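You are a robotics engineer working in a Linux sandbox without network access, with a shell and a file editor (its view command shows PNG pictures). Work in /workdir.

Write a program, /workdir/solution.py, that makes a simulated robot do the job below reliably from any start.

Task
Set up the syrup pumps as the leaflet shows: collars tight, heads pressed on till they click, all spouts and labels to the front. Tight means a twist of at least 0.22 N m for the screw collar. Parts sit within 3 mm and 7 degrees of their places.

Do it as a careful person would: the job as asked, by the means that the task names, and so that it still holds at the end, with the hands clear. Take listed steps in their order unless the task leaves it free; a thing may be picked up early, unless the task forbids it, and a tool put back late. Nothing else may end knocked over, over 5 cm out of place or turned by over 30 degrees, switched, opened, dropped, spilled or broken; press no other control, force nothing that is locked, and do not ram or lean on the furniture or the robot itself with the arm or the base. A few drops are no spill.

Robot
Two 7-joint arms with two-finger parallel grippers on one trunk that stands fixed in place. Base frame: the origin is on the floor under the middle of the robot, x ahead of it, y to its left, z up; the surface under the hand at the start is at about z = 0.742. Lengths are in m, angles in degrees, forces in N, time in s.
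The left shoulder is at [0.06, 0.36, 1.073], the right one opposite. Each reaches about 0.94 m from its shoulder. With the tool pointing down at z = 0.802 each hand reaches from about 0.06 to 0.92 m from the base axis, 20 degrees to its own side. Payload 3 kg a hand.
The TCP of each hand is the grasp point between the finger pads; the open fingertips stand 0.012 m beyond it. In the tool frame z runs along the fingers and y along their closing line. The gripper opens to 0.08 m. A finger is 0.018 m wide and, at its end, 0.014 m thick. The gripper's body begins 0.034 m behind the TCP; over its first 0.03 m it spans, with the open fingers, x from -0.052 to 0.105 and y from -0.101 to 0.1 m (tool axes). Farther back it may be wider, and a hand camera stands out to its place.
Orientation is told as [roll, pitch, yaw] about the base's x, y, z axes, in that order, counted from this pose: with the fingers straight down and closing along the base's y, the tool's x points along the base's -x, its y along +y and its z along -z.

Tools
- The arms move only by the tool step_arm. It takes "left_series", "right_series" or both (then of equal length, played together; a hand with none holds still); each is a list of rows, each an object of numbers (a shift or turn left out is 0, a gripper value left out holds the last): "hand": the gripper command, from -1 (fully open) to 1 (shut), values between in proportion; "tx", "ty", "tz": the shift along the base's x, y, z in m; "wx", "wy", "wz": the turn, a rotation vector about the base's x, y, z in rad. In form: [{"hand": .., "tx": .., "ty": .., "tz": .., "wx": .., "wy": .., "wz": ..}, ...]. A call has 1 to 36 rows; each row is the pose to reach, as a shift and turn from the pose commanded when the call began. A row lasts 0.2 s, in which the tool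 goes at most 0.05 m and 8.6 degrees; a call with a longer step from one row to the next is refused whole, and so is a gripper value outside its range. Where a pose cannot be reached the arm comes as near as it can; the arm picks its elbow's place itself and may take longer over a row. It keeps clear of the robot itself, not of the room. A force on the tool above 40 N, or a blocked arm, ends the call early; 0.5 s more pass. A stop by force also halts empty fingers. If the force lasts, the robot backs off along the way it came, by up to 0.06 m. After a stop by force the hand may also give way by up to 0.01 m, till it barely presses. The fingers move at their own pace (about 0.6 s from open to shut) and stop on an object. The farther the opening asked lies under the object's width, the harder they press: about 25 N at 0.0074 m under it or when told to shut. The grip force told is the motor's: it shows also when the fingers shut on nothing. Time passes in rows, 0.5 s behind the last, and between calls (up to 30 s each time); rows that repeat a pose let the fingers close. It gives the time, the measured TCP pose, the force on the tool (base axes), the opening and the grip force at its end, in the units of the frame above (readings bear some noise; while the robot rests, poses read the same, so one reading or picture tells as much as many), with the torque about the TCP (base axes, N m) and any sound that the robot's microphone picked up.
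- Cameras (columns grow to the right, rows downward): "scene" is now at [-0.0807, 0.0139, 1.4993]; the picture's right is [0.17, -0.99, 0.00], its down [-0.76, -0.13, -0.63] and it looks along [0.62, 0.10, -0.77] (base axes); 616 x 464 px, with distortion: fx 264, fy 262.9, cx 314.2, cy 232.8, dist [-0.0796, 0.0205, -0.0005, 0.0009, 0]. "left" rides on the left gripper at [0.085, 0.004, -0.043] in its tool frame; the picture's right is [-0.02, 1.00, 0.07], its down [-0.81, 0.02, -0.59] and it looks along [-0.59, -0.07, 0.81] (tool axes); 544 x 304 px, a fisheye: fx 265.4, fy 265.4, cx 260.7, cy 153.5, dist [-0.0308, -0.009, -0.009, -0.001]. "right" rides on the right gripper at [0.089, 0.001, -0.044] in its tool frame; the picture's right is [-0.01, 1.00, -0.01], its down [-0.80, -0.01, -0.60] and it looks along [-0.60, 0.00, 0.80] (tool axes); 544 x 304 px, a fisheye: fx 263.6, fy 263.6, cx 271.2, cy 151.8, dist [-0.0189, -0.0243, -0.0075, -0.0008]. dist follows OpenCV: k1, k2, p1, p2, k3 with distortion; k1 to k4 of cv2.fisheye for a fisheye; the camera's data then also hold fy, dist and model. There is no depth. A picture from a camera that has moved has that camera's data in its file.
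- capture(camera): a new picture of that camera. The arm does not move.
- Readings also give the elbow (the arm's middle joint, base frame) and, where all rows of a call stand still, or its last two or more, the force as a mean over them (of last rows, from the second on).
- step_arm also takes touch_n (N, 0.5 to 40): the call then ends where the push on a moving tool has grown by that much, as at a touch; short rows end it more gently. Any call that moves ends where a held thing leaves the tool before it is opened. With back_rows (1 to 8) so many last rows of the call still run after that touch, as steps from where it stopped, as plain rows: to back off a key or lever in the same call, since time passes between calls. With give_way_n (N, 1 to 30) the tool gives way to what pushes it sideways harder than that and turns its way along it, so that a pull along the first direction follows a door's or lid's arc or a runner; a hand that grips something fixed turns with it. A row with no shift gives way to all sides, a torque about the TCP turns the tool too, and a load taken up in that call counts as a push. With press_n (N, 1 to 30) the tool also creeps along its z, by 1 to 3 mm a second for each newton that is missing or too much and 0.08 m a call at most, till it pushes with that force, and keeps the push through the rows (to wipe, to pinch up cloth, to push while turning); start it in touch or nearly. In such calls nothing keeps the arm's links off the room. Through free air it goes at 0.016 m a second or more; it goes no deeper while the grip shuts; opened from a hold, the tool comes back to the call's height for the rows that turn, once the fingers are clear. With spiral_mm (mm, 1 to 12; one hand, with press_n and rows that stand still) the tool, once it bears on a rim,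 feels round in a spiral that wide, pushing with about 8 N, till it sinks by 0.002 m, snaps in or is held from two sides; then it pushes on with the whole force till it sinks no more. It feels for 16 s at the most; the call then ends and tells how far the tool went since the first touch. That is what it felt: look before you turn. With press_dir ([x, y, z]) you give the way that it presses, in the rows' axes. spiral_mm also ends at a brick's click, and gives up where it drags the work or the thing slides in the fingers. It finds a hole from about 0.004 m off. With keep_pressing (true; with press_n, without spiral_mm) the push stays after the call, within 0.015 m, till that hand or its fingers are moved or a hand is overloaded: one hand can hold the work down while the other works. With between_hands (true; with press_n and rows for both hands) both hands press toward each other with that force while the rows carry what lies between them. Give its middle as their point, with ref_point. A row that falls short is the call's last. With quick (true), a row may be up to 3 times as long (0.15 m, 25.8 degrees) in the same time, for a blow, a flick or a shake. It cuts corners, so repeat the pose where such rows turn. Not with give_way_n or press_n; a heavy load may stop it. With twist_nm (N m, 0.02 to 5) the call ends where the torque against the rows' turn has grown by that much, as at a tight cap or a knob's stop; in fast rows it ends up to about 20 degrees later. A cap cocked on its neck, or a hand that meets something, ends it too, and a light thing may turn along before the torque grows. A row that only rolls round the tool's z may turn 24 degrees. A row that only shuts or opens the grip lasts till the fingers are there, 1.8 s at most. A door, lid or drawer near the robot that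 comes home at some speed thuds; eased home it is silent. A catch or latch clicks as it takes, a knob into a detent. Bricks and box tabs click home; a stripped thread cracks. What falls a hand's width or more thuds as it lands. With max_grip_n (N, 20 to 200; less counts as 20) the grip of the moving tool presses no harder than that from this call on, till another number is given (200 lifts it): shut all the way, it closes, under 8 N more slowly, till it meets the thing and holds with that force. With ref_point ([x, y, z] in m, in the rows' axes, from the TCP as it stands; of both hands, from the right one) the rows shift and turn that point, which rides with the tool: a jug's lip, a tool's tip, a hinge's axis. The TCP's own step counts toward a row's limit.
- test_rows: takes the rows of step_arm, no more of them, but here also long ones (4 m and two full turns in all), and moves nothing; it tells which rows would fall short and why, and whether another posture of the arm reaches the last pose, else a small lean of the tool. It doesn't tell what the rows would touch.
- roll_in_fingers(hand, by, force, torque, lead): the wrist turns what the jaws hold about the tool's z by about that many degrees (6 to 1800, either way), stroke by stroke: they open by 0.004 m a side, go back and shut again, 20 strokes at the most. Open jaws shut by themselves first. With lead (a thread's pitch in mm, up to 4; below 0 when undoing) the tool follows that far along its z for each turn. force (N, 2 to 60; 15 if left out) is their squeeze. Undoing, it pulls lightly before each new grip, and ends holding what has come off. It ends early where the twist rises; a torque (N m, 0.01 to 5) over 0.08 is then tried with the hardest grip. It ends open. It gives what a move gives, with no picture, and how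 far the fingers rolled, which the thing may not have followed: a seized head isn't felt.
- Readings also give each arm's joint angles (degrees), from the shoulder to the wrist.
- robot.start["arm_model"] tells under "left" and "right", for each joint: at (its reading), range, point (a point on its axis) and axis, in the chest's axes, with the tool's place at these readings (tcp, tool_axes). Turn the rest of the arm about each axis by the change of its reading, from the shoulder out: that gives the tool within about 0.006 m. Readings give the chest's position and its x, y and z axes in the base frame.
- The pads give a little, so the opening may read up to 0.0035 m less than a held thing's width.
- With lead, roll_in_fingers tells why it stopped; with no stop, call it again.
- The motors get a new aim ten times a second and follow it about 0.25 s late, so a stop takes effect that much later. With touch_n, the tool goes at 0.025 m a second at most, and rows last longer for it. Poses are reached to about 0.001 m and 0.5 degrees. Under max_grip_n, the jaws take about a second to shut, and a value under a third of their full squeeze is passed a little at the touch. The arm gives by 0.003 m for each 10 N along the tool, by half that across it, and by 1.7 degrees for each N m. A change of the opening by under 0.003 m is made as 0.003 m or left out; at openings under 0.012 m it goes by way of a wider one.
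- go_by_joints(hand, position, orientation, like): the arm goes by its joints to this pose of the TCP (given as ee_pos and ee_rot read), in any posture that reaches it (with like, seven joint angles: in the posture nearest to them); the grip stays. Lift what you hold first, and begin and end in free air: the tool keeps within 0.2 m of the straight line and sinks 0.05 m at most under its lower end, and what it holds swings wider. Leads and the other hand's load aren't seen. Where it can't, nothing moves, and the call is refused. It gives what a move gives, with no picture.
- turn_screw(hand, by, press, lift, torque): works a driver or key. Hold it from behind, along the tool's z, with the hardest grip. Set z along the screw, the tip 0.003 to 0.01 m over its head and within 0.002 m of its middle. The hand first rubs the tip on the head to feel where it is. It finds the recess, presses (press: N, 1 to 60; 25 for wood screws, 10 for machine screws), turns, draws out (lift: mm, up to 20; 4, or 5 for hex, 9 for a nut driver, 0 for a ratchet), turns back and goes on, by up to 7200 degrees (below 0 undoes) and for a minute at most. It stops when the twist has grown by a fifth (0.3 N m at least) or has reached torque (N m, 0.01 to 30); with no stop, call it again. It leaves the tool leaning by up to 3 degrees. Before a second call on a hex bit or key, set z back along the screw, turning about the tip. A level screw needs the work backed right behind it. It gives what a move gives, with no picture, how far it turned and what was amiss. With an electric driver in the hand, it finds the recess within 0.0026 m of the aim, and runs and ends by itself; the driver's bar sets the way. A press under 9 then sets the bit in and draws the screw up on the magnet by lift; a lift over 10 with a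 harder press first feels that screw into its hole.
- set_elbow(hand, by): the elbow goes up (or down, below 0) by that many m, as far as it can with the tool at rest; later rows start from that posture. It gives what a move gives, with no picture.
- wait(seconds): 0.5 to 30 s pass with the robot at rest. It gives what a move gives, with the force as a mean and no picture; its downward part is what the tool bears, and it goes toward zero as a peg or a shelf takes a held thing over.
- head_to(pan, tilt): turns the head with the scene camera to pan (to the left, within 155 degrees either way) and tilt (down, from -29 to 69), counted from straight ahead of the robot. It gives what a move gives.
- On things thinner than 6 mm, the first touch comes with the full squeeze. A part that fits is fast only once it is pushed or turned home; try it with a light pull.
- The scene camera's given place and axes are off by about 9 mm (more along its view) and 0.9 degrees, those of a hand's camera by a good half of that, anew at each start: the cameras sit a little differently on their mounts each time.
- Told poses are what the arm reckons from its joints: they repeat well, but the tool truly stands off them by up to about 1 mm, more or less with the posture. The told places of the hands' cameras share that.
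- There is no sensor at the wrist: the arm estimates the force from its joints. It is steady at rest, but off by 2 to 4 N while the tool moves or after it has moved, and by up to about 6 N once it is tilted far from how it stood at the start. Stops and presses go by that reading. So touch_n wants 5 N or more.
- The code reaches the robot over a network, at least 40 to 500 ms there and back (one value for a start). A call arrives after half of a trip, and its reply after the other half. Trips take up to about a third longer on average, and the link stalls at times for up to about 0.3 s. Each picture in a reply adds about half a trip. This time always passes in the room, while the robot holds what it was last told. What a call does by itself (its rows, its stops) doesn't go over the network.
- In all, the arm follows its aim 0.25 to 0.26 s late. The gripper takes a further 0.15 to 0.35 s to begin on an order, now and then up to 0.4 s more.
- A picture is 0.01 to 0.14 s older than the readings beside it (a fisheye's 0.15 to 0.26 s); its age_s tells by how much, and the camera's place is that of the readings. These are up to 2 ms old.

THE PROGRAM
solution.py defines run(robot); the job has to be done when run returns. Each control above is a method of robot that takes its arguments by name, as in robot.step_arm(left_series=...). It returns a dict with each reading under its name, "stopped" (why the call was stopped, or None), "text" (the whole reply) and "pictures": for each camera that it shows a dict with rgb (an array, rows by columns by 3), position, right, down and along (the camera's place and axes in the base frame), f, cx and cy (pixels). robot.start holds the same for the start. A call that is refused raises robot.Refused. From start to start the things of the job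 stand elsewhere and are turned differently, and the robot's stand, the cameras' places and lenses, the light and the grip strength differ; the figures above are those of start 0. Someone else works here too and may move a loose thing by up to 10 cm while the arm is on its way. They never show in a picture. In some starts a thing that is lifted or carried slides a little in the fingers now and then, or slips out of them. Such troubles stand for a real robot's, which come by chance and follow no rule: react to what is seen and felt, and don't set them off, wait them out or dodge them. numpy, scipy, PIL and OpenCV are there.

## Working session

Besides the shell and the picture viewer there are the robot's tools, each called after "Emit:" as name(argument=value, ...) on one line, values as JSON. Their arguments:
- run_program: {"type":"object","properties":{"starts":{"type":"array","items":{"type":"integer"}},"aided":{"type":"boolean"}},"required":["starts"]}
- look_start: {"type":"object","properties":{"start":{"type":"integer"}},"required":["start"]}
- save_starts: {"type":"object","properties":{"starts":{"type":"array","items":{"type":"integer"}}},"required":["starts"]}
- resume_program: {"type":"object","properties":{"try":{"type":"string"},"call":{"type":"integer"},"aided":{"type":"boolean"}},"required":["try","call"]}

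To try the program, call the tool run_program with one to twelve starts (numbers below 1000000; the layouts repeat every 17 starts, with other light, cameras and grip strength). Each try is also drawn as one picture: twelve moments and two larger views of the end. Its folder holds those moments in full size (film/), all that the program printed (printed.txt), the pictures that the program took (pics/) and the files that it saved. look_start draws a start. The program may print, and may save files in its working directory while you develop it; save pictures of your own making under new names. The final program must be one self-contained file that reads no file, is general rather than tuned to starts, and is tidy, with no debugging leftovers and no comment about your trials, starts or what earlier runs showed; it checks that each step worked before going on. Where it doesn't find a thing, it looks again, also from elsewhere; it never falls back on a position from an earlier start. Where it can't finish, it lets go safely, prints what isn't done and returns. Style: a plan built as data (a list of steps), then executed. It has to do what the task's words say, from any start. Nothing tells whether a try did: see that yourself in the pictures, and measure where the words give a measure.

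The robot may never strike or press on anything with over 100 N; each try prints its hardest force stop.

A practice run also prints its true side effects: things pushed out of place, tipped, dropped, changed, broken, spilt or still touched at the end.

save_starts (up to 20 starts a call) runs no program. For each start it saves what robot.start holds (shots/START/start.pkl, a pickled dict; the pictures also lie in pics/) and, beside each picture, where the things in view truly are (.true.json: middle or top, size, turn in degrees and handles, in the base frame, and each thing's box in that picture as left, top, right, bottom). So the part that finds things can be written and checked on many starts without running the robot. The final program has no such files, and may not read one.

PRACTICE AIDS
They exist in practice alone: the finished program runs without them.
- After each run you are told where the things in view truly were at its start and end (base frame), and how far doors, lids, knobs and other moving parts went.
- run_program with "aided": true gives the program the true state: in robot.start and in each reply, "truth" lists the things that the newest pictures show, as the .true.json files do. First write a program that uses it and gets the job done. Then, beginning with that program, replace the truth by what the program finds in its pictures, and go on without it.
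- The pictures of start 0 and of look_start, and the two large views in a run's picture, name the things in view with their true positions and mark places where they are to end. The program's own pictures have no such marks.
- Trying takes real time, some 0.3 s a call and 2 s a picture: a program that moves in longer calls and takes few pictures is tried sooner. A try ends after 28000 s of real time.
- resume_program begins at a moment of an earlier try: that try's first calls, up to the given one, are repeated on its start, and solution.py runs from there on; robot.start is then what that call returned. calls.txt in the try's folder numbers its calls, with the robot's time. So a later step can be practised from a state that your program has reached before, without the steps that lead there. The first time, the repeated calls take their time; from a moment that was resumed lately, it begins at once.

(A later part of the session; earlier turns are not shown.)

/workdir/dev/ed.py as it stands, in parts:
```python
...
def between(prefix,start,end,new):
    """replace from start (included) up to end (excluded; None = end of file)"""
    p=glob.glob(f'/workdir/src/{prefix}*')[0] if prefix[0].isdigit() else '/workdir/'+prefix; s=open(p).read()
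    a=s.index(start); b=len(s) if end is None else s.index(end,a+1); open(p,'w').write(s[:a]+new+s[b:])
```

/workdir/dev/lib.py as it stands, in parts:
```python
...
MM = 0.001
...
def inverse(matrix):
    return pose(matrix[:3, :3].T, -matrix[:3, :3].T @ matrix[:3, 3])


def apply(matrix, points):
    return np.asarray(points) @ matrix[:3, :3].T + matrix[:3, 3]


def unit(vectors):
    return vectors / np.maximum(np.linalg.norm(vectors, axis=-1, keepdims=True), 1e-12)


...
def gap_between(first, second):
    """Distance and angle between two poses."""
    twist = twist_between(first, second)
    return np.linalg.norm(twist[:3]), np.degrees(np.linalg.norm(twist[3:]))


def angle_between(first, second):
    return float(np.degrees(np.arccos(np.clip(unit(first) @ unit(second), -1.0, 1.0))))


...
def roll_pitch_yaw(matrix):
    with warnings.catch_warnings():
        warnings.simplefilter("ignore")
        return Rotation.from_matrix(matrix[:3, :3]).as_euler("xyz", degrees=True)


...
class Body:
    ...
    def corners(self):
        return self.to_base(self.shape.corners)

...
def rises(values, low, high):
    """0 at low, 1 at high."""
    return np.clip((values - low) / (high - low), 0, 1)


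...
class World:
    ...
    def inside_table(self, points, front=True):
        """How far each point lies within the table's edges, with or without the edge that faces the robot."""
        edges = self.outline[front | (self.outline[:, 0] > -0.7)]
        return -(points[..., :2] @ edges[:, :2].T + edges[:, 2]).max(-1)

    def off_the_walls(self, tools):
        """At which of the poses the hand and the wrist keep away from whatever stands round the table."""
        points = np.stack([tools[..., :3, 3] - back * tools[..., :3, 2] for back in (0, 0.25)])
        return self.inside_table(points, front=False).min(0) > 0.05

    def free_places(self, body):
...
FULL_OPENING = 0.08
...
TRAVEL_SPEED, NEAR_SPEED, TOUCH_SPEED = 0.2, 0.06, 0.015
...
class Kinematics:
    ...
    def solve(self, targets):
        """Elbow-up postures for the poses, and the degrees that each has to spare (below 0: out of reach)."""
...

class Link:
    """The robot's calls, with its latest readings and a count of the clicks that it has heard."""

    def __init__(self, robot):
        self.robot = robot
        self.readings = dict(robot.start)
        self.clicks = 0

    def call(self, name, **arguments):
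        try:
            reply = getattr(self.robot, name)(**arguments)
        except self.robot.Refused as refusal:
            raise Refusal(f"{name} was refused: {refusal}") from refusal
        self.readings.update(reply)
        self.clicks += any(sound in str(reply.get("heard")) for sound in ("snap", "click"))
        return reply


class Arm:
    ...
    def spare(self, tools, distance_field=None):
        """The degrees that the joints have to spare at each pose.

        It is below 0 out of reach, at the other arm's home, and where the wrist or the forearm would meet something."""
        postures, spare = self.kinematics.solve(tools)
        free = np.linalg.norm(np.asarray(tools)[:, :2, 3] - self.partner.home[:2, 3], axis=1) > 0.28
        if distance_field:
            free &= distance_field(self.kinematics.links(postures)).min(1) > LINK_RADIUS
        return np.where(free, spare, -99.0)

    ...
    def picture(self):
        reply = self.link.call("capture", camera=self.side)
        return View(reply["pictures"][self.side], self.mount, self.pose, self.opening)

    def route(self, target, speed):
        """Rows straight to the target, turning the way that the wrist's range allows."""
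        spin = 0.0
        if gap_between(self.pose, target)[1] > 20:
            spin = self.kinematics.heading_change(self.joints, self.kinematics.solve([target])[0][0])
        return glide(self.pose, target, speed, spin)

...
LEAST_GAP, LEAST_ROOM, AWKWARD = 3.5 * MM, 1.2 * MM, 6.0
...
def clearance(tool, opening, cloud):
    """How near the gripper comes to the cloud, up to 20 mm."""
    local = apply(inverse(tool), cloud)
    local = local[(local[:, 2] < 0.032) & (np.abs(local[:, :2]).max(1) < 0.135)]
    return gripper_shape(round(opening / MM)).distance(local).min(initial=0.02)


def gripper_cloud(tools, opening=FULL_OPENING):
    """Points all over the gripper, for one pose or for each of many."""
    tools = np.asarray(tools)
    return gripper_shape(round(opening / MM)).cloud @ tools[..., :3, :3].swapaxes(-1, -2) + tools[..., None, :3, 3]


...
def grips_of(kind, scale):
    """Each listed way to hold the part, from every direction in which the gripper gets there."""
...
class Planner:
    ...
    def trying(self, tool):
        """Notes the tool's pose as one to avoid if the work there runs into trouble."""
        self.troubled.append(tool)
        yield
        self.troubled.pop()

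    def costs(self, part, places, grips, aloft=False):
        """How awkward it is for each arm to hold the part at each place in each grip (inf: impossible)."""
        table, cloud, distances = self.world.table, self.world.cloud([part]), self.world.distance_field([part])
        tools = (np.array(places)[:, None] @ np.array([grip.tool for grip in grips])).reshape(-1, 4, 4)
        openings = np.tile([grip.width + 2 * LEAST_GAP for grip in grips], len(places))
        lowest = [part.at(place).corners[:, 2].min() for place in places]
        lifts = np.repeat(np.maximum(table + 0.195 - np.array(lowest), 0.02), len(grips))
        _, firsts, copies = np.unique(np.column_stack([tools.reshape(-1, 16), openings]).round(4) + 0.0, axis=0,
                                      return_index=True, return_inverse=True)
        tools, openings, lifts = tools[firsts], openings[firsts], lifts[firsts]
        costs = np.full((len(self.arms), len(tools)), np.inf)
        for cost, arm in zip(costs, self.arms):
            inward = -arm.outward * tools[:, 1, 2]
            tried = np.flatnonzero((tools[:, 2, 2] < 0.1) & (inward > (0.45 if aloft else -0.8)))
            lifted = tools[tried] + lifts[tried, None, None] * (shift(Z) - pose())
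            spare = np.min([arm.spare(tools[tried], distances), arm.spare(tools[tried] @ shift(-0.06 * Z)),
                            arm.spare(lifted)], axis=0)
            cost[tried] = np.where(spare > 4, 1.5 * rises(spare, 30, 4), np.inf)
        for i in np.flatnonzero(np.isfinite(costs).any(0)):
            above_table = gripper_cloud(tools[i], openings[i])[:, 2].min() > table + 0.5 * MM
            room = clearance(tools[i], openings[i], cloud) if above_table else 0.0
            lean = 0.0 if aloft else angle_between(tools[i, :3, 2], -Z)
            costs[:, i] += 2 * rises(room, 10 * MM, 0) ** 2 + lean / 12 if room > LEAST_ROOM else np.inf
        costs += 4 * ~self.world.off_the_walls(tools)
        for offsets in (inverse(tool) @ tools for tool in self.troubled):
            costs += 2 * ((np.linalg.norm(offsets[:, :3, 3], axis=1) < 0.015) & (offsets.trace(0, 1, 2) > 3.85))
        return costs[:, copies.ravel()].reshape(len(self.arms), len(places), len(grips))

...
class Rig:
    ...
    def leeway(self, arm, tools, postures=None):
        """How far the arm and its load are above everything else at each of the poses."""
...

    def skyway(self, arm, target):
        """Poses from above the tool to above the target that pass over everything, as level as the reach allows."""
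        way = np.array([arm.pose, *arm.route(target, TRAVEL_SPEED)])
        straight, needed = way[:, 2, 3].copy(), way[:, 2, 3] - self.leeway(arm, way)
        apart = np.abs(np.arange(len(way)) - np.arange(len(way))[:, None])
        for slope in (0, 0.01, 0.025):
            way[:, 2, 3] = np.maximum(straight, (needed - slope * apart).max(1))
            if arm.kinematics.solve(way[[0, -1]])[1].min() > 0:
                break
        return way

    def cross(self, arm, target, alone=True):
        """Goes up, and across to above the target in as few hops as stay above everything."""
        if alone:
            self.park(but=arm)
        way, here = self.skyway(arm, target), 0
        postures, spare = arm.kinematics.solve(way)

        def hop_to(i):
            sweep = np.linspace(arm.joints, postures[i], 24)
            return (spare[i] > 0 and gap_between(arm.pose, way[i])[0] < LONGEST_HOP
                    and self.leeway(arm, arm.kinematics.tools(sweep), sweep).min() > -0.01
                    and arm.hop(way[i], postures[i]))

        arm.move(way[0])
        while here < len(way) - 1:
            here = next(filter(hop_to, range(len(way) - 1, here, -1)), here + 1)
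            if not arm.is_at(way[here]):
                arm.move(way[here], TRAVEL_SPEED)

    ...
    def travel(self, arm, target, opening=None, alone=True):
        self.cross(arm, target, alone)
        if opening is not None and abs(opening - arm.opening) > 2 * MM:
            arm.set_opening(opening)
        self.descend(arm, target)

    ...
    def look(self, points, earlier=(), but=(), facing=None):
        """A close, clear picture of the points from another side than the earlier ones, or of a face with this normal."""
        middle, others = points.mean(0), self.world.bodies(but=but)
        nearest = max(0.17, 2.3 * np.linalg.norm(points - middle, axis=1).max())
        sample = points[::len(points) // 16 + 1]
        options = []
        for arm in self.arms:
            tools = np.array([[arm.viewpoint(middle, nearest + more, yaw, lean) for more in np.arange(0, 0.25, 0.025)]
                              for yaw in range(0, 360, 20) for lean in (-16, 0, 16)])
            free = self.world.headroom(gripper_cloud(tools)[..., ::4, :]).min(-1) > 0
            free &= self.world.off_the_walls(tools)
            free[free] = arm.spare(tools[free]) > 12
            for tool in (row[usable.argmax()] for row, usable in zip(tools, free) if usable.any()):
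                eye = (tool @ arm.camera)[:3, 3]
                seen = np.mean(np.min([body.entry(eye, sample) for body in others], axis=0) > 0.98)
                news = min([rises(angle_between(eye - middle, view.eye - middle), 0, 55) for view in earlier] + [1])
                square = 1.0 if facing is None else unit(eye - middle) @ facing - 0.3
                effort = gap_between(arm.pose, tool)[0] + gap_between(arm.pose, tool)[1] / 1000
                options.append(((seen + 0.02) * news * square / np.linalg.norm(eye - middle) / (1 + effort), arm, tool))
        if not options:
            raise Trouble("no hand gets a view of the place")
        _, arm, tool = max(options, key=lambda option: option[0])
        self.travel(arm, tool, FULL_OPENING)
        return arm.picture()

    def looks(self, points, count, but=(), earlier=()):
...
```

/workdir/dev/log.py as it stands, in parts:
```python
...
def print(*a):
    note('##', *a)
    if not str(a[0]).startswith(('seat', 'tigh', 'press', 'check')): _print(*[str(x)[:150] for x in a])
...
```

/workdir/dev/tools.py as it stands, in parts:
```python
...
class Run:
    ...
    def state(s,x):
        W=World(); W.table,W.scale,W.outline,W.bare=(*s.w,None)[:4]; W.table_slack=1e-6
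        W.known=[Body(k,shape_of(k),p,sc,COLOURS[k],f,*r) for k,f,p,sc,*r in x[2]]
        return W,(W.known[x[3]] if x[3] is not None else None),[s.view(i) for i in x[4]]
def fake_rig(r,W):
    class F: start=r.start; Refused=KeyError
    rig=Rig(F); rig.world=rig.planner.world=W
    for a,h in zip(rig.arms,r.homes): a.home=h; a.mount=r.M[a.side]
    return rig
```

```bash
cd /workdir && dev/C 025_start12 563 576 110; echo; dev/C 025_start18 26 32 110; echo; dev/C 025_start13 426 437 110; echo; dev/C 025_start18 654 664 110; grep -h REFUSED runs/025*/log.txt | cut -c1-150 | awk '{$1="";print}' | sort | uniq -c | sort -rn | head
```

```text
563 capt r None [0.331 0.289 0.878] [   0    0 -153] w 0.0756 [-0.4, 1.3, 0.6]   taken
564 step r 1395.0 [0.33  0.289 0.825] [   0    0 -154] w 0.0756 [0.2, 1.8, 0.4] 9 (6, [-0.0, 0.0, -0.053]) 
565 step r 1397.0 [0.33  0.289 0.825] [   0    0 -154] w 0.0577 [0.3, 1.7, 0.6]  (2, [0.0, 0.0, 0.0]) 
566 step r 1399.0 [0.331 0.289 0.876] [   0    0 -154] w 0.0577 [1.0, 1.3, -1.4]  (6, [0.0, -0.0, 0.051]) 
567 step r 1400.3 [0.331 0.289 0.876] [   0    0 -154] w 0.0698 [1.0, 1.3, -0.5]  (2, [0.0, 0.0, 0.0]) 
568 step l 1401.4 [0.242 0.56  1.143] [0 0 0] w 0.08 [0.8, 1.5, 1.3]  (2, [0.0, 0.0, 0.0]) 
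569 step r 1402.8 [0.331 0.289 0.876] [   0    0 -154] w 0.0778 [1.0, 1.3, -0.6]  (2, [0.0, 0.0, 0.0]) 
570 step r 1405.2 [0.33  0.289 0.936] [   0    0 -154] w 0.0778 [0.1, 1.9, -2.2]  (7, [0.0, 0.0, 0.06]) 
571 go_b r 1406.6 [0.386 0.302 0.962] [  0   0 180] w 0.0778 [-0.5, 2.9, -0.3]   
572 step r 1407.8 [0.386 0.302 0.963] [  0   0 180] w 0.0778 [-0.5, 2.8, -0.1]  (2, [0.0, 0.0, 0.0]) 
573 capt r None [0.386 0.302 0.963] [  0   0 180] w 0.0778 [-0.5, 2.8, -0.1]   taken
574 go_b r 1411.4 [0.323 0.177 0.939] [  0 -16  80] w 0.0778 [-0.2, 2.4, -0.6]   
575 step r 1412.6 [0.323 0.177 0.939] [  0 -16  80] w 0.0778 [0.0, 2.5, -0.6]  (2, [0.0, 0.0, 0.0]) 
576 capt r None [0.323 0.177 0.939] [  0 -16  80] w 0.0778 [0.0, 2.5, -0.6]   taken

26 go_b r 46.9 [0.538 0.002 1.015] [  0   8 -21] w 0.08 [-0.3, 2.0, -0.8]   
27 go_b r 49.5 [0.632 0.167 0.957] [  0  12 -30] w 0.08 [-0.3, 0.2, 0.3]   
28 capt r None [0.632 0.167 0.957] [  0  12 -30] w 0.08 [-0.3, 0.2, 0.3]   taken
29 step r 51.7 [0.632 0.167 1.018] [  0  12 -30] w 0.08 [-1.3, 2.7, -2.3]  (8, [0.0, 0.0, 0.081]) 
30 step r 52.8 [0.63  0.165 1.028] [  0  12 -30] w 0.08 [0.5, 1.7, 0.6]  (3, [-0.0, 0.0, 0.019]) 
31 go_b r 56.9 [ 0.424 -0.196  1.107] [ 0  4 -9] w 0.08 [-1.3, 1.1, -1.9]   
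32 go_b r 58.8 [ 0.331 -0.36   1.143] [0 0 0] w 0.08 [0.5, 2.1, -1.4]   

426 capt r None [0.446 0.003 0.9  ] [  0 -16   0] w 0.0796 [0.8, 1.9, 0.5]   taken
427 go_b r 1011.4 [ 0.342 -0.357  1.106] [ 0 -3  0] w 0.0796 [-0.3, 0.1, 0.1]   
428 go_b r 1012.7 [ 0.322 -0.422  1.143] [0 0 0] w 0.0796 [-0.4, 2.0, 1.4]   
429 go_b l 1015.9 [0.377 0.519 0.891] [   0  -16 -100] w 0.0648 [0.2, 1.6, -0.4]   
430 step l 1017.3 [0.377 0.519 0.891] [   0  -16 -100] w 0.0799 [0.3, 1.5, -0.4]  (2, [0.0, 0.0, 0.0]) 
431 capt l None [0.377 0.519 0.891] [   0  -16 -100] w 0.0799 [0.3, 1.5, -0.4]   taken
432 go_b l 1019.8 [0.429 0.422 0.914] [  0   0 180] w 0.0799 [0.5, 0.4, 0.4]   
433 capt l None [0.429 0.422 0.914] [  0   0 180] w 0.0799 [0.5, 0.4, 0.4]   taken
434 go_b l 1024.6 [0.242 0.56  1.143] [0 0 0] w 0.0799 [0.4, 0.9, -0.7]   
435 go_b r 1027.5 [ 0.296 -0.017  1.03 ] [ 0 -9 35] w 0.0796 [-0.2, 2.1, 0.3]   
436 go_b r 1029.6 [0.278 0.242 0.958] [  0 -15  57] w 0.0796 [-0.7, 2.0, 1.6]   
437 step r 1030.6 [0.278 0.251 0.955] [  0 -15  58] w 0.0796 [-1.1, 1.9, 0.0]  (2, [-0.002, 0.036, -0.011]) 

654 step r 1505.4 [ 0.889 -0.059  1.02 ] [  0 -30   8] w 0.0261 [-2.0, 4.4, -2.2]  (2, [0.0, 0.0, 0.0]) heard: thud
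655 step l 1506.5 [0.241 0.56  1.143] [0 0 0] w 0.0798 [-0.6, 0.0, 0.1]  (2, [0.0, 0.0, 0.0]) 
656 step r 1507.7 [ 0.889 -0.059  1.02 ] [  0 -30   8] w 0.0341 [-2.1, 4.3, -2.2]  (2, [0.0, 0.0, 0.0]) 
657 step r 1509.8 [ 0.889 -0.059  1.069] [  0 -30   8] w 0.0341 [-2.3, 4.8, -1.9]  (6, [-0.0, 0.0, 0.049]) 
658 step r 1510.7 [ 0.882 -0.053  1.071] [  0 -28   4] w 0.0341 [-2.1, 3.0, -1.6]  (2, [-0.012, 0.012, 0.004]) 
659 step r 1511.5 [ 0.88  -0.052  1.072] [  0 -28   4] w 0.0341 [-1.9, 2.8, -1.5]  (2, [-0.006, 0.006, 0.003]) 
660 step l 1512.6 [0.241 0.56  1.143] [0 0 0] w 0.0798 [-0.1, 0.2, 0.6]  (2, [0.0, 0.0, 0.0]) 
661 step r 1514.1 [ 0.88  -0.052  1.072] [  0 -28   4] w 0.0421 [-2.5, 2.2, -1.7]  (2, [0.0, 0.0, 0.0]) 
662 step r 1515.4 [ 0.88  -0.052  1.073] [  0 -28   4] w 0.0421 [-1.3, 2.6, -2.1]  (2, [0.0, 0.0, 0.002]) 
663 step r 1516.3 [ 0.879 -0.051  1.074] [  0 -28   3] w 0.0421 [-1.5, 2.3, -2.2]  (2, [-0.012, 0.012, 0.0]) 
664 step r 1517.2 [ 0.876 -0.05   1.073] [  0 -27   2] w 0.0421 [-1.9, 2.1, -0.6]  (2, [-0.011, 0.012, -0.0]) 
     37  REFUSED right [0.22 0.28 0.94] go_by_joints was refused: it found no way there; nothing moved
     34  REFUSED right [0.23 0.28 0.94] go_by_joints was refused: it found no way there; nothing moved
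     12  REFUSED right [0.23 0.24 0.94] go_by_joints was refused: it found no way there; nothing moved
      6  REFUSED right [0.25 0.28 0.95] go_by_joints was refused: it found no way there; nothing moved
      4  REFUSED right [0.28 0.28 0.95] go_by_joints was refused: it found no way there; nothing moved
      4  REFUSED right [0.26 0.28 0.95] go_by_joints was refused: it found no way there; nothing moved
      4  REFUSED left [0.58 0.16 1.05] go_by_joints was refused: it found no way there; nothing moved
      3  REFUSED right [0.24 0.26 0.94] go_by_joints was refused: it found no way there; nothing moved
      3  REFUSED right [0.23 0.27 0.94] go_by_joints was refused: it found no way there; nothing moved
      2  REFUSED right [0.59 0.07 0.99] go_by_joints was refused: it found no way there; nothing moved
```

```bash
cd /workdir && dev/C 025_start12 577 588 110; dev/p <<'E'
for n,cs in (('025_start12',(578,579)),('025_start18',(27,29,30)),('025_start13',(436,437)),('025_start18',(657,658,659))):
    r=Run(n)
    for c in cs: d=r.log[c-1][2]; print(n,c,d['right_joint angles'],d['right_elbow'],'L',d['left_ee_pos'],d['left_elbow'])
print(r.start['arm_model']['right']['range'])
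E
grep -n "^ *\(29\|30\|658\) " runs/025_start18/calls.txt | cut -c1-250; grep -n "^ *437" runs/025_start13/calls.txt | cut -c1-250
```

```text
577 go_b r 1417.0 [0.257 0.24  0.94 ] [  0 -16  29] w 0.0778 [1.3, -0.4, -0.7]   
578 step r 1418.9 [0.247 0.25  0.939] [  0 -16  22] w 0.0778 [0.4, -0.3, 0.0]  (2, [-0.01, 0.009, -0.0]) 
579 step r 1420.5 [0.247 0.25  0.939] [  0 -16  22] w 0.0778 [0.4, -0.3, 0.1]  (2, [-0.009, 0.009, 0.0]) 
580 step r 1421.4 [0.247 0.25  0.939] [  0 -16  22] w 0.0778 [0.3, -0.3, 0.1]  (2, [-0.01, 0.009, 0.0]) 
581 step l 1422.6 [0.241 0.56  1.143] [0 0 0] w 0.08 [-1.5, 0.5, 1.6]  (2, [0.0, 0.0, 0.0]) 
582 step r 1423.7 [0.247 0.25  0.939] [  0 -16  22] w 0.0778 [0.3, -0.3, 0.2]  (2, [0.0, 0.0, 0.0]) 
583 step r 1425.1 [0.247 0.25  0.939] [  0 -16  22] w 0.0778 [0.3, -0.3, 0.1]  (2, [-0.017, -0.01, 0.0]) 
584 step r 1426.0 [0.247 0.25  0.939] [  0 -16  22] w 0.0778 [0.4, -0.3, 0.1]  (2, [-0.017, -0.01, 0.0]) 
585 step l 1427.1 [0.241 0.56  1.143] [0 0 0] w 0.08 [-1.5, 0.6, 1.6]  (2, [0.0, 0.0, 0.0]) 
586 step r 1428.3 [0.247 0.25  0.939] [  0 -16  22] w 0.0778 [0.4, -0.3, 0.1]  (2, [0.0, 0.0, 0.0]) 
587 step r 1429.7 [0.247 0.25  0.939] [  0 -16  22] w 0.0778 [0.3, -0.3, 0.1]  (2, [-0.017, -0.01, 0.0]) 
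588 step r 1430.6 [0.247 0.25  0.939] [  0 -16  22] w 0.0778 [0.3, -0.3, 0.1]  (2, [-0.017, -0.01, 0.0]) 
025_start12 578 [75.7, 20.6, -0.9, 114.0, -20.8, 37.8, 68.3] [0.1081, -0.178, 1.34] L [0.2414, 0.5603, 1.1432] [-0.085, 0.209, 1.3231]
025_start12 579 [75.7, 20.5, -0.9, 114.0, -20.7, 37.7, 68.3] [0.1081, -0.178, 1.34] L [0.2414, 0.5604, 1.1431] [-0.085, 0.209, 1.3231]
025_start18 27 [38.4, 57.2, 3.1, 46.4, 8.8, 80.5, 68.5] [0.3, -0.1639, 1.1749] L [0.241, 0.56, 1.1429] [-0.0878, 0.2108, 1.3228]
025_start18 29 [38.9, 63.0, 2.4, 26.8, 9.1, 94.1, 70.5] [0.3061, -0.1571, 1.1428] L [0.2413, 0.5599, 1.1428] [-0.0878, 0.2108, 1.3228]
025_start18 30 [38.9, 63.3, 2.4, 24.8, 9.2, 95.8, 70.7] [0.3061, -0.157, 1.1409] L [0.2412, 0.5599, 1.1429] [-0.0878, 0.2108, 1.3228]
025_start13 436 [68.7, 17.4, 1.7, 117.6, -8.5, 30.4, 20.4] [0.121, -0.1971, 1.3501] L [0.2415, 0.5598, 1.1428] [-0.0879, 0.2098, 1.3219]
025_start13 437 [68.6, 18.8, 2.2, 116.0, -8.4, 30.5, 19.6] [0.123, -0.1911, 1.3448] L [0.2415, 0.56, 1.1427] [-0.0879, 0.2098, 1.3219]
025_start18 657 [20.7, 59.5, 0.8, 36.3, -8.9, 55.3, 16.6] [0.3528, -0.2479, 1.1629] L [0.2414, 0.5602, 1.1428] [-0.088, 0.2121, 1.3231]
025_start18 658 [22.3, 64.8, -0.9, 25.5, -8.7, 62.8, 20.2] [0.358, -0.2388, 1.1328] L [0.2412, 0.5605, 1.1428] [-0.088, 0.2121, 1.3231]
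025_start18 659 [22.5, 64.0, -1.2, 26.5, -8.6, 63.2, 20.7] [0.3561, -0.2389, 1.1369] L [0.2414, 0.5602, 1.1428] [-0.088, 0.2121, 1.3231]
[[-164.0, 164.0], [-99.0, 99.0], [-164.0, 164.0], [6.0, 174.0], [-164.0, 164.0], [-33.0, 179.0], [-209.0, 119.0]]
29:29 51.7 s step_arm
30:30 52.8 s step_arm
658:658 1510.7 s step_arm
437:437 1030.6 s step_arm
```

```bash
cd /workdir && dev/p <<'E'
for n in ('025_start12','025_start18','025_start13','025_start11','021_start10'):
    r=Run(n); out=[]
    for i,l in enumerate(r.log):
        if l[0]=='go_by_joints':
            h=l[1]['hand']; d=np.abs(np.array(l[2][h+'_joint angles'])-l[1]['like']).max()
            if d>8: out.append((i+1,h[0],int(d),np.round(l[1]['position'],2).tolist()))
    print(n,len(out),out[:4])
    if out: c=out[0][0]; l=r.log[c-1]; print('  ',np.round(l[1]['like']),l[2][l[1]['hand']+'_joint angles'])
r=Run('025_start12'); print(r.log[578][2]['left_joint angles'],r.homes[0][:3,3],r.homes[1][:3,3]); print(r.start['arm_model']['left']['point'],r.start['arm_model']['left']['at'])
E
ls runs/025_start12/film | head -20
```

```text
025_start12 15 [(2, 'l', 11, [0.5, 0.15, 1.1]), (36, 'l', 8, [0.5, 0.09, 0.94]), (45, 'l', 9, [0.46, 0.21, 0.89]), (212, 'r', 155, [0.53, 0.14, 0.91])]
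   [ 25.  -3.   0. 115.   1.  82.   4.] [13.6, -2.8, 11.2, 115.1, 1.6, 82.7, 4.2]
025_start18 5 [(495, 'l', 13, [0.46, 0.69, 0.98]), (1321, 'l', 9, [0.49, 0.41, 0.91]), (1376, 'l', 8, [0.5, 0.41, 0.9]), (1417, 'l', 8, [0.49, 0.43, 0.9])]
   [-44.   1.   1. 133.  22.  46. -99.] [-30.5, 1.2, -12.9, 132.9, 22.8, 46.3, -99.3]
025_start13 9 [(275, 'r', 169, [0.56, 0.08, 0.9]), (297, 'r', 16, [0.46, -0.43, 0.89]), (450, 'l', 10, [0.46, 0.39, 0.89]), (900, 'l', 15, [0.34, -0.03, 0.93])]
   [ 41.  31.   0. 100.  -0.  49.  36.] [7.3, 8.6, 4.5, 134.7, -1.4, 36.9, -133.6]
025_start11 4 [(72, 'l', 8, [0.48, 0.14, 0.91]), (988, 'r', 12, [0.5, -0.37, 0.9]), (1023, 'r', 13, [0.51, -0.36, 0.9]), (1499, 'r', 10, [0.47, -0.06, 0.91])]
   [ 28.   2.   0. 143.  -0.  35. -32.] [19.4, 1.5, 8.1, 143.3, -0.1, 35.2, -32.3]
021_start10 7 [(211, 'l', 8, [0.43, 0.44, 0.9]), (215, 'l', 8, [0.43, 0.52, 0.91]), (504, 'l', 9, [0.54, 0.32, 0.97]), (610, 'l', 26, [0.55, 0.25, 0.97])]
   [-11.  -3.  -0. 148.  -4.  50.  -8.] [-2.2, -3.1, -8.6, 148.5, -4.3, 50.3, -7.7]
[-46.6, -54.6, -0.9, 152.8, -0.7, 81.8, -47.1] [0.24152757 0.55997597 1.1431    ] [ 0.32956333 -0.37259197  1.1431    ]
[[0.06, 0.36, 0.0], [0.06, 0.36, 0.0], [0.0177, 0.3651, 0.3131], [0.0977, 0.3482, 0.3242], [0.4423, 0.2783, 0.1493], [0.4423, 0.2783, 0.1493], [0.5286, 0.2611, 0.0422]] [6.83, -7.75, 5.02, 136.3, 0.86, 51.47, 11.23]
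00_0s.png
01_55s.png
02_167s.png
03_300s.png
04_466s.png
05_722s.png
06_1106s.png
07_1371s.png
08_1686s.png
09_2203s.png
10_2711s.png
11_3194s.png
```

View /workdir/runs/025_start12/film.png

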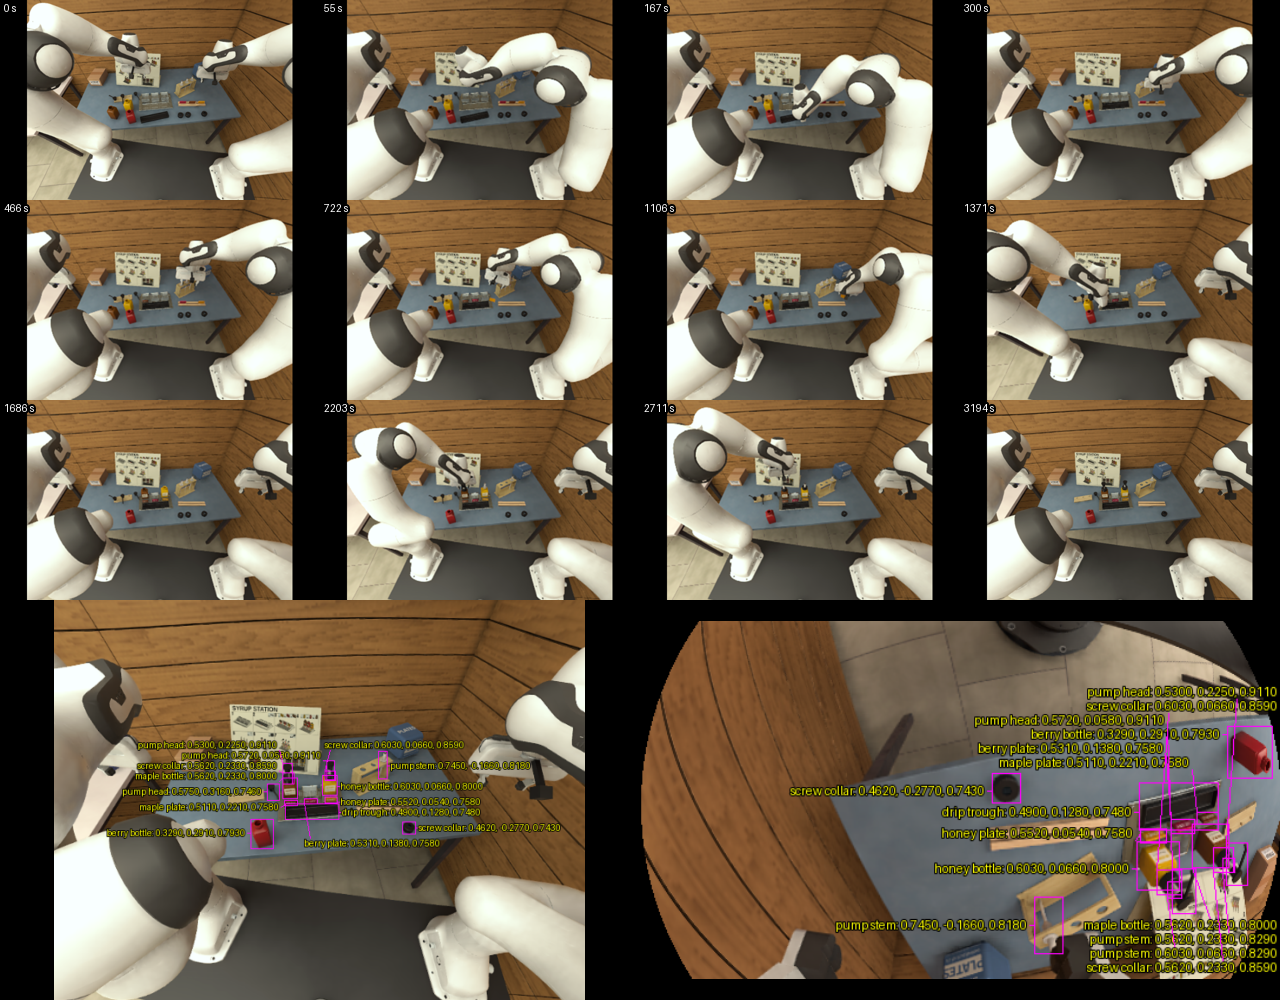

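```bash
cd /workdir && dev/e <<'E'
sub('50', '''        It is below 0 out of reach, at the other arm's home, and where the wrist or the forearm would meet something."""
        postures, spare = self.kinematics.solve(tools)
        free = np.linalg.norm(np.asarray(tools)[:, :2, 3] - self.partner.home[:2, 3], axis=1) > 0.28
''', '''        It is below 0 out of reach, at the parked other arm, and where the wrist or the forearm would meet something."""
        postures, spare = self.kinematics.solve(tools)
        parked = np.array([self.partner.shoulder[:2], self.partner.home[:2, 3]])
        free = np.linalg.norm(tip_and_wrist(tools)[..., None, :2] - parked, axis=-1).min((0, 2)) > 0.28
''')
sub('50', '''class Link:''', '''def tip_and_wrist(tools):
    tools = np.asarray(tools)
    return np.stack([tools[..., :3, 3] - back * tools[..., :3, 2] for back in (0, 0.25)])


class Link:''')
sub('40', '''        points = np.stack([tools[..., :3, 3] - back * tools[..., :3, 2] for back in (0, 0.25)])
        return self.inside_table(points, front=False).min(0) > 0.05
''', '''        return self.inside_table(tip_and_wrist(tools), front=False).min(0) > 0.05
''')
between('60', '    def skyway', '    def cross', '''    def skyway(self, arm, target):
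        """Poses from above the tool to above the target that pass over everything.

        They are as level and as straight as the reach allows; else they slope, or bend toward the shoulder."""
        straight, options = np.array([arm.pose, *arm.route(target, TRAVEL_SPEED)]), []
        for bend, slope in itertools.product((0, 2, 4), (0, 0.01, 0.025, 0.06)):
            way = np.pad(straight, ((bend, bend), (0, 0), (0, 0)), "edge")
            index, inward = np.arange(len(way))[:, None], (arm.shoulder - way[:, :3, 3]) * (1, 1, 0)
            far = rises(np.linalg.norm(inward, axis=1, keepdims=True), 0.4, 0.65)
            way[:, :3, 3] += 0.04 * np.minimum(index, index[::-1]).clip(0, bend) * far * unit(inward)
            needed = way[:, 2, 3] - self.leeway(arm, way)
            way[:, 2, 3] = np.maximum(way[:, 2, 3], (needed - slope * np.abs(index - index.T)).max(1))
            beyond = arm.kinematics.solve(way)[1] <= 0
            if not beyond.any():
                return way
            options.append((beyond.mean() + (beyond * way[:, 2, 3])[[0, -1]].sum() * 100, way))
        return min(options, key=lambda option: option[0])[1]

''')
sub('55', '''        for offsets in (inverse(tool) @ tools for tool in self.troubled):
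            costs += 2 * ((np.linalg.norm(offsets[:, :3, 3], axis=1) < 0.015) & (offsets.trace(0, 1, 2) > 3.85))
''', '')
sub('55', '''        costs += 4 * ~self.world.off_the_walls(tools)
''', '''        costs += 4 * ~self.world.off_the_walls(tools) + 2 * self.troubles_at(tools)
''')
sub('55', '''    def costs(self, part''', '''    def troubles_at(self, tools, within=0.015):
        """How often the work has run into trouble near each of the poses."""
        offsets = [inverse(tool) @ tools for tool in self.troubled]
        return sum((np.linalg.norm(offset[..., :3, 3], axis=-1) < within) & (offset.trace(0, -2, -1) > 3.85)
                   for offset in offsets)

    def costs(self, part''')
sub('60', '''                effort = gap_between(arm.pose, tool)[0] + gap_between(arm.pose, tool)[1] / 1000
''', '''                effort = np.dot(gap_between(arm.pose, tool), (1, 0.001)) + 5 * self.planner.troubles_at(tool, 0.07)
''')
sub('60', '''        self.travel(arm, tool, FULL_OPENING)
        return arm.picture()
''', '''        with self.planner.trying(tool):
            self.travel(arm, tool, FULL_OPENING)
        return arm.picture()
''')
E
dev/L 025_start11 1299 1520 190 | grep -v "step_arm\|go_by\|recovered"
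```

```text
[1299] remeasure True 0.33 0.56 moved 2.9 4.6 err 0.1 0.1 1.1 yaw 0 tilt 5/5
[1299] STEP press head (bay 2) t 2864 cpu 322
[1299] STEP seat head (bay 3) t 2864 cpu 322
[1306] confirm True 0.74 0.74 0.75 moved 0.4 0.0 err 0.1 -0.0 1.4 yaw 0 tilt 0/0
[1306] legs [('left', 32, 0, 'lean', 0, [0.678, 0.016, 0.898])] True from [0.709 0.293 0.765]
[1310] confirm True 0.48 0.46 0.46 moved 0.3 0.1 err -0.1 0.1 1.4 yaw 0 tilt 0/0
[1313] INJECT head 106 0
[1314] ## seat head (bay 3): head was let fall
[1326] remeasure True 0.33 0.36 moved 0.1 0.3 err 0.0 -0.3 0.5 yaw 0 tilt 0/0
[1342] search_for moved 107.6 77.4 err 0.8 -0.1 1.4 yaw -2 tilt 76/75
[1342] -> [0.708 0.269 0.751]
[1354] remeasure True 0.63 0.64 moved 0.2 0.0 err 0.6 -0.3 1.4 yaw -2 tilt 76/75
[1354] legs [('left', 32, np.float64(0.3), 'rough', 17, [0.503, -0.039, 0.752])] False from [0.708 0.269 0.751]
[1358] confirm True 0.44 0.45 0.46 moved 0.2 0.1 err 0.8 -0.1 1.4 yaw -1 tilt 76/75
[1364] measure_load 0.61 0.64 0.59 max 0.64 moved 0.4 0.5 err 0.0 -0.2 1.2 yaw 1 tilt 76/76
[1379] remeasure True 0.76 0.77 moved 0.7 0.4 err 0.7 -0.6 1.1 yaw -2 tilt 76/75
[1379] legs [('left', 7, 2, 'lean', 7, [0.503, -0.039, 0.752])] False from [ 0.49 -0.071 0.751]
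[1383] table shows through head
[1383] confirm False 0.42 moved 0.0 0.0 err 0.7 -0.6 1.1 yaw -2 tilt 76/75
[1383] ## seat head (bay 3): head is no longer where it was
[1395] remeasure True 0.35 0.39 moved 0.4 0.0 err 0.2 -0.7 0.5 yaw -0 tilt 0/0
[1404] remeasure True 0.71 0.72 moved 0.2 0.1 err 0.4 -0.5 1.1 yaw -2 tilt 76/75
[1404] legs [('left', 7, 2, 'lean', 7, [0.503, -0.039, 0.752])] False from [ 0.489 -0.071 0.751]
[1408] table shows through head
[1408] confirm False 0.4 moved 0.0 0.0 err 0.4 -0.5 1.1 yaw -2 tilt 76/75
[1408] ## seat head (bay 3): head is no longer where it was
[1420] remeasure True 0.32 0.37 moved 0.2 0.4 err 0.1 -0.9 0.5 yaw 0 tilt 0/0
[1429] remeasure True 0.72 0.73 moved 0.2 0.0 err 0.6 -0.6 1.1 yaw -2 tilt 76/75
[1429] legs [('left', 7, 2, 'lean', 7, [0.503, -0.039, 0.752])] False from [ 0.49 -0.071 0.751]
[1433] confirm True 0.4 0.41 0.45 moved 0.2 0.3 err 0.9 -0.5 1.1 yaw -1 tilt 76/75
[1438] measure_load 0.46 0.59 0.46 max 0.69 moved 1.9 7.7 err 0.6 0.7 -1.7 yaw -22 tilt 77/75
[1452] remeasure True 0.76 0.77 moved 2.9 0.2 err 0.5 0.1 1.1 yaw -1 tilt 76/75
[1452] legs [('left', 7, 2, 'lean', 7, [0.503, -0.039, 0.752])] False from [ 0.49 -0.073 0.751]
[1456] table shows through head
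[1456] confirm False 0.4 moved 0.0 0.0 err 0.5 0.1 1.1 yaw -1 tilt 76/75
[1456] ## seat head (bay 3): head is no longer where it was
[1468] remeasure True 0.36 0.37 moved 0.5 0.5 err 0.2 -0.4 0.5 yaw -0 tilt 0/0
[1477] remeasure True 0.72 0.73 moved 0.2 0.3 err 0.2 0.0 1.1 yaw -1 tilt 76/75
[1477] legs [('right', 7, 2, 'lean', 7, [0.503, -0.039, 0.752])] False from [ 0.49 -0.073 0.751]
[1483] confirm True 0.5 0.52 0.54 moved 0.2 0.5 err -0.1 0.0 1.1 yaw -2 tilt 76/75
[1488] measure_load 0.76 0.76 0.58 max 0.79 moved 1.1 1.0 err -1.0 -0.9 0.2 yaw 1 tilt 76/76
[1502] remeasure True 0.69 0.69 moved 1.7 1.2 err 0.0 -0.4 1.1 yaw -2 tilt 76/75
[1502] legs [('left', 7, 2, 'lean', 7, [0.503, -0.039, 0.752])] False from [ 0.491 -0.069 0.751]
[1509] confirm True 0.38 0.4 0.42 moved 0.4 0.0 err 0.5 -0.4 1.1 yaw -2 tilt 76/75
[1514] measure_load 0.4 0.6 0.45 max 0.69 moved 2.0 7.7 err -0.0 1.3 -1.7 yaw -23 tilt 78/76
```

```bash
cd /workdir && dev/p <<'E'
for n,c in (('025_start11',1380),('025_start18',1500),('025_start18',1900)):
    r=Run(n); x=[x for x in r.snaps if x[0]>c and x[1]=='confirm' and x[2][x[3]][0]=='head'][0]; W,p,v=r.state(x); rig=fake_rig(r,W); P=rig.planner
    grips=grips_of('head',p.scale); taking=P.costs(p,[p.pose],grips); ok=np.flatnonzero(np.isfinite(taking.min((0,1))))
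    print(n,round(p.scale,3),roll_pitch_yaw(p.pose).round(),(p.corners[:,2].min()-W.table)*1e3,len(grips),len(ok),{(tuple((apply(grips[i].tool,5*MM*Z)/p.scale*1e3).round().tolist()),round(angle_between(grips[i].tool[:3,2],X))) for i in ok})
    top=[g for g in grips if g.drop==0 and g.tool[2,2]<-.7]
    room=np.array([[clearance(g.tool,g.width+4*LEAST_GAP,gripper_cloud(grips[i].tool,grips[i].width+2*LEAST_GAP)) for g in top] for i in ok]); print((room.max(1)*1e3).round(1))
E
dev/L 025_start18 1230 1613 190 | grep -v "go_by\|recovered\|tilt 0/0" | cut -c1-170 | head -44
```

```text
025_start11 0.976 [-76.  -7.  90.] 0.0002165501742368292 217 4 {((-40.0, 0.0, 18.0), 90), ((-40.0, 0.0, 18.0), 105)}
[ 7.2 -4.  -9.  -9.6]
025_start18 0.967 [ 76.  -8. 151.] 0.0003540452746531031 217 3 {((-40.0, 0.0, 18.0), 90), ((-40.0, 0.0, 18.0), 105)}
[-9.3 -9.  -4.2]
025_start18 0.967 [ -77.   -7. -180.] 6.230465177115008e-05 217 3 {((-40.0, 0.0, 18.0), 90), ((-40.0, 0.0, 18.0), 105)}
[-4.2 -9.  -9.3]
[1230] STEP seat head (bay 1) t 2770 cpu 284
[1235] confirm True 0.79 0.8 0.82 moved 0.5 0.0 err 0.4 -0.5 0.9 yaw -0 tilt 1/0
[1235] legs [('left', 32, 0, 'lean', 0, [0.733, 0.266, 0.9])] True from [0.665 0.475 0.771]
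[1239] confirm True 0.67 0.68 0.74 moved 0.6 0.1 err 0.0 -0.1 0.9 yaw 0 tilt 1/0
[1242] INJECT head 161 0
[1243] ## seat head (bay 1): head was let fall
[1245] step_arm right [ 0.3301 -0.3597 1.1429] F [-0.9, 3.2, -0.9] heard: thud
[1268] search_for moved 258.3 162.2 err 59.5 1.1 7.5 yaw 135 tilt 75/75
[1268] -> [0.528 0.405 0.758]
[1277] table shows through head
[1277] remeasure False 0.36 0.35 moved 0.0 0.0 err 59.5 1.1 7.5 yaw 135 tilt 75/75
[1311] search_for moved 19.8 171.1 err 1.6 -5.3 6.6 yaw 150 tilt 180/75
[1311] -> [0.471 0.399 0.758]
[1320] remeasure True 0.24 0.32 moved 4.1 9.6 err 0.6 -3.9 5.7 yaw 144 tilt 172/75
[1320] legs [('left', 22, np.float64(0.0), 'rough', 10, [0.706, -0.044, 0.772])] False from [0.47 0.4 0.757]
[1324] confirm True 0.43 0.47 0.55 moved 0.2 0.4 err 0.4 -4.1 5.7 yaw 144 tilt 172/75
[1326] ## seat head (bay 1): fingers did not close on head
[1347] remeasure True 0.27 0.29 moved 1.2 2.0 err 0.7 -4.2 5.7 yaw 140 tilt 172/75
[1347] legs [('left', 22, np.float64(0.0), 'rough', 9, [0.705, -0.095, 0.772])] False from [0.47 0.4 0.757]
[1352] confirm True 0.14 0.15 0.17 moved 0.2 0.0 err 0.9 -4.3 5.7 yaw 140 tilt 172/75
[1353] step_arm left [0.4954 0.4073 0.7729] F [-0.2, 1.8, 1.3] stopped in row 5 touch
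[1354] ## seat head (bay 1): fingers did not close on head
[1375] remeasure True 0.25 0.34 moved 3.9 9.9 err -0.1 -4.6 5.7 yaw 142 tilt 172/75
[1375] legs [('left', 22, np.float64(0.0), 'rough', 10, [0.691, -0.069, 0.772])] False from [0.472 0.398 0.757]
[1379] confirm True 0.31 0.49 0.49 moved 0.2 0.4 err 0.1 -4.6 5.7 yaw 143 tilt 172/75
[1381] ## seat head (bay 1): fingers did not close on head
[1402] remeasure False 0.1 0.12 moved 0.0 0.0 err -6.9 10.4 2.7 yaw 110 tilt 172/75
[1412] search_for moved 29.1 109.3 err -0.5 0.7 0.3 yaw 1 tilt 76/75
[1412] -> [0.478 0.389 0.754]
[1421] remeasure True 0.75 0.76 moved 0.2 0.1 err -0.6 0.5 0.3 yaw 1 tilt 76/75
[1421] legs [('left', 7, 2, 'lean', 7, [0.687, -0.066, 0.756])] False from [0.478 0.389 0.754]
[1425] confirm True 0.45 0.41 0.44 moved 0.1 0.1 err -0.6 0.4 0.3 yaw 1 tilt 76/75
[1431] measure_load 0.22 0.54 0.44 max 0.54 moved 2.2 3.2 err 0.0 0.5 -0.5 yaw 2 tilt 76/76
[1434] step_arm left [ 0.7287 -0.0701 0.76 ] F [-0.4, 1.6, -0.2] stopped in row 9 touch
[1446] remeasure True 0.68 0.71 moved 0.6 0.6 err 0.4 -0.5 0.3 yaw 4 tilt 76/75
[1446] legs [('right', 7, 2, 'lean', 7, [0.687, -0.066, 0.756])] False from [ 0.719 -0.07 0.755]
[1454] confirm True 0.35 0.35 0.47 moved 0.3 0.1 err 0.1 -0.4 0.3 yaw 4 tilt 76/75
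[1459] measure_load 0.33 0.51 0.5 max 0.51 moved 2.0 2.4 err -0.3 0.1 0.3 yaw -0 tilt 76/76
[1461] step_arm right [ 0.7283 -0.0697 0.7609] F [-3.0, 4.5, -1.1] stopped in row 9 touch
[1473] remeasure True 0.69 0.73 moved 2.2 0.7 err -0.1 -0.5 0.3 yaw 4 tilt 76/75
[1473] legs [('right', 7, 2, 'lean', 7, [0.687, -0.066, 0.756])] False from [ 0.719 -0.072 0.755]
[1477] confirm True 0.38 0.39 0.46 moved 0.2 0.3 err -0.3 -0.5 0.3 yaw 4 tilt 76/75
[1482] measure_load 0.32 0.49 0.52 max 0.52 moved 3.6 4.1 err 1.5 -0.1 0.5 yaw -10 tilt 75/76
[1484] step_arm right [ 0.728 -0.0695 0.7618] F [-2.1, 3.4, 0.2] stopped in row 9 touch
```

```bash
cd /workdir && dev/L 025_start18 310 366 200 | grep -v "go_by\|recovered"; grep -A4 "check the honey plate" runs/025_start18/log.txt | cut -c1-150| head -5; dev/p <<'E'
for n in ('025_start11','025_start12','025_start13','025_start18','025_start19','025_start33'):
    r=Run(n); t0=None
    for i,l in enumerate(r.log):
        rows=l[1].get('left_series') or l[1].get('right_series')
        if rows and rows[0].get('hand')==1: t0=l[2]['t']; h='left' if 'left_series' in l[1] else 'right'; p0=np.array(l[2][h+'_ee_pos'])
        if 'left the tool' in (l[2].get('stopped') or ''): print(n,i+1,l[0],round(l[2]['t']-t0,1),((np.array(l[2][h+'_ee_pos'])-p0)*1e3).round())
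E
grep -h "slipped" runs/025*/log.txt | cut -c1-40
```

```text
[323] search_for moved 109.7 175.4 err -0.3 -0.7 0.3 yaw -180 tilt 90/90
[323] -> [ 0.576 -0.226 0.747]
[331] remeasure True 0.62 0.64 moved 0.2 0.2 err -0.2 -0.8 0.3 yaw 180 tilt 90/90
[331] find_print 0.03 0.5 0.87 0.5 moved 36.1 180.0 err -0.2 -0.8 0.3 yaw -0 tilt 90/90
[331] legs [('right', 50, 1, 'lean', 90, [0.488, -0.014, 1.105]), ('left', 5, 2, 'lean', 0, [0.692, 0.102, 0.75])] True from [ 0.576 -0.226 0.747]
[335] confirm True 0.78 0.78 0.85 moved 0.4 0.1 err -0.4 -0.4 0.3 yaw -0 tilt 90/90
[340] measure_load 0.68 0.75 0.57 max 0.76 moved 0.5 0.5 err 0.7 0.4 0.6 yaw 26 tilt 90/90
[352] measure_load 0.56 0.68 0.75 max 0.82 moved 7.6 0.6 err 1.0 -4.9 -5.5 yaw -0 tilt 1/0
[356] step_arm left [0.692 0.1059 0.8027] F [-1.1, 0.2, 1.3] stopped in row 7 touch
[356] lowered [0.4 0.2 7. ]
[364] confirm True 0.36 0.28 0.38 moved 0.6 0.4 err 0.7 -4.1 -6.8 yaw 0 tilt 0/16
[366] find_print 0.94 0.28 0.3 0.3 moved 0.0 0.0 err 0.7 -4.1 -6.8 yaw 0 tilt 0/16
[366] STEP seat maple bottle (bay 1) t 869 cpu 168
[2107] STEP check the honey plate (bay 3) t 5069 cpu 851
[2113]    confirm True 0.51 0.56 0.6 moved 0.2 0.1 err 0.6 -4.1 -6.8 yaw 0 tilt 0/16
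[2116]    find_print  0.94 0.5 0.3 0.3 moved 0.0 0.0 err 0.6 -4.1 -6.8 yaw 0 tilt 0/16
[2116] STEP check the berry bottle (bay 2) t 5087 cpu 852
[2122]    confirm True 0.46 0.41 0.45 moved 0.1 0.2 err 0.5 0.4 -0.5 yaw -0 tilt 0/0
025_start12 212 go_by_joints 5.1 [  3.  19. 141.]
025_start12 1199 go_by_joints 5.6 [  27. -169.  182.]
025_start13 275 go_by_joints 5.9 [ 33.  66. 149.]
025_start18 1761 step_arm 1.5 [-8. 13. 43.]
025_start19 161 step_arm 10.4 [-33. 412.  79.]
025_start33 249 step_arm 1.4 [-1.  0. 51.]
025_start33 279 step_arm 1.6 [-0. -1. 55.]
025_start33 676 step_arm 1.7 [-0.  0. 67.]
[212] ## seat the berry plate (bay 2): t
[1199] ## seat the head (bay 1): the hea
[275] ## seat the berry plate (bay 2): t
[1761] ## seat the head (bay 3): the hea
[161] ## seat the maple plate (bay 1): t
[249] ## seat the honey plate (bay 3): t
[279] ## seat the honey plate (bay 3): t
[676] ## seat the stem (bay 3): the stem
```

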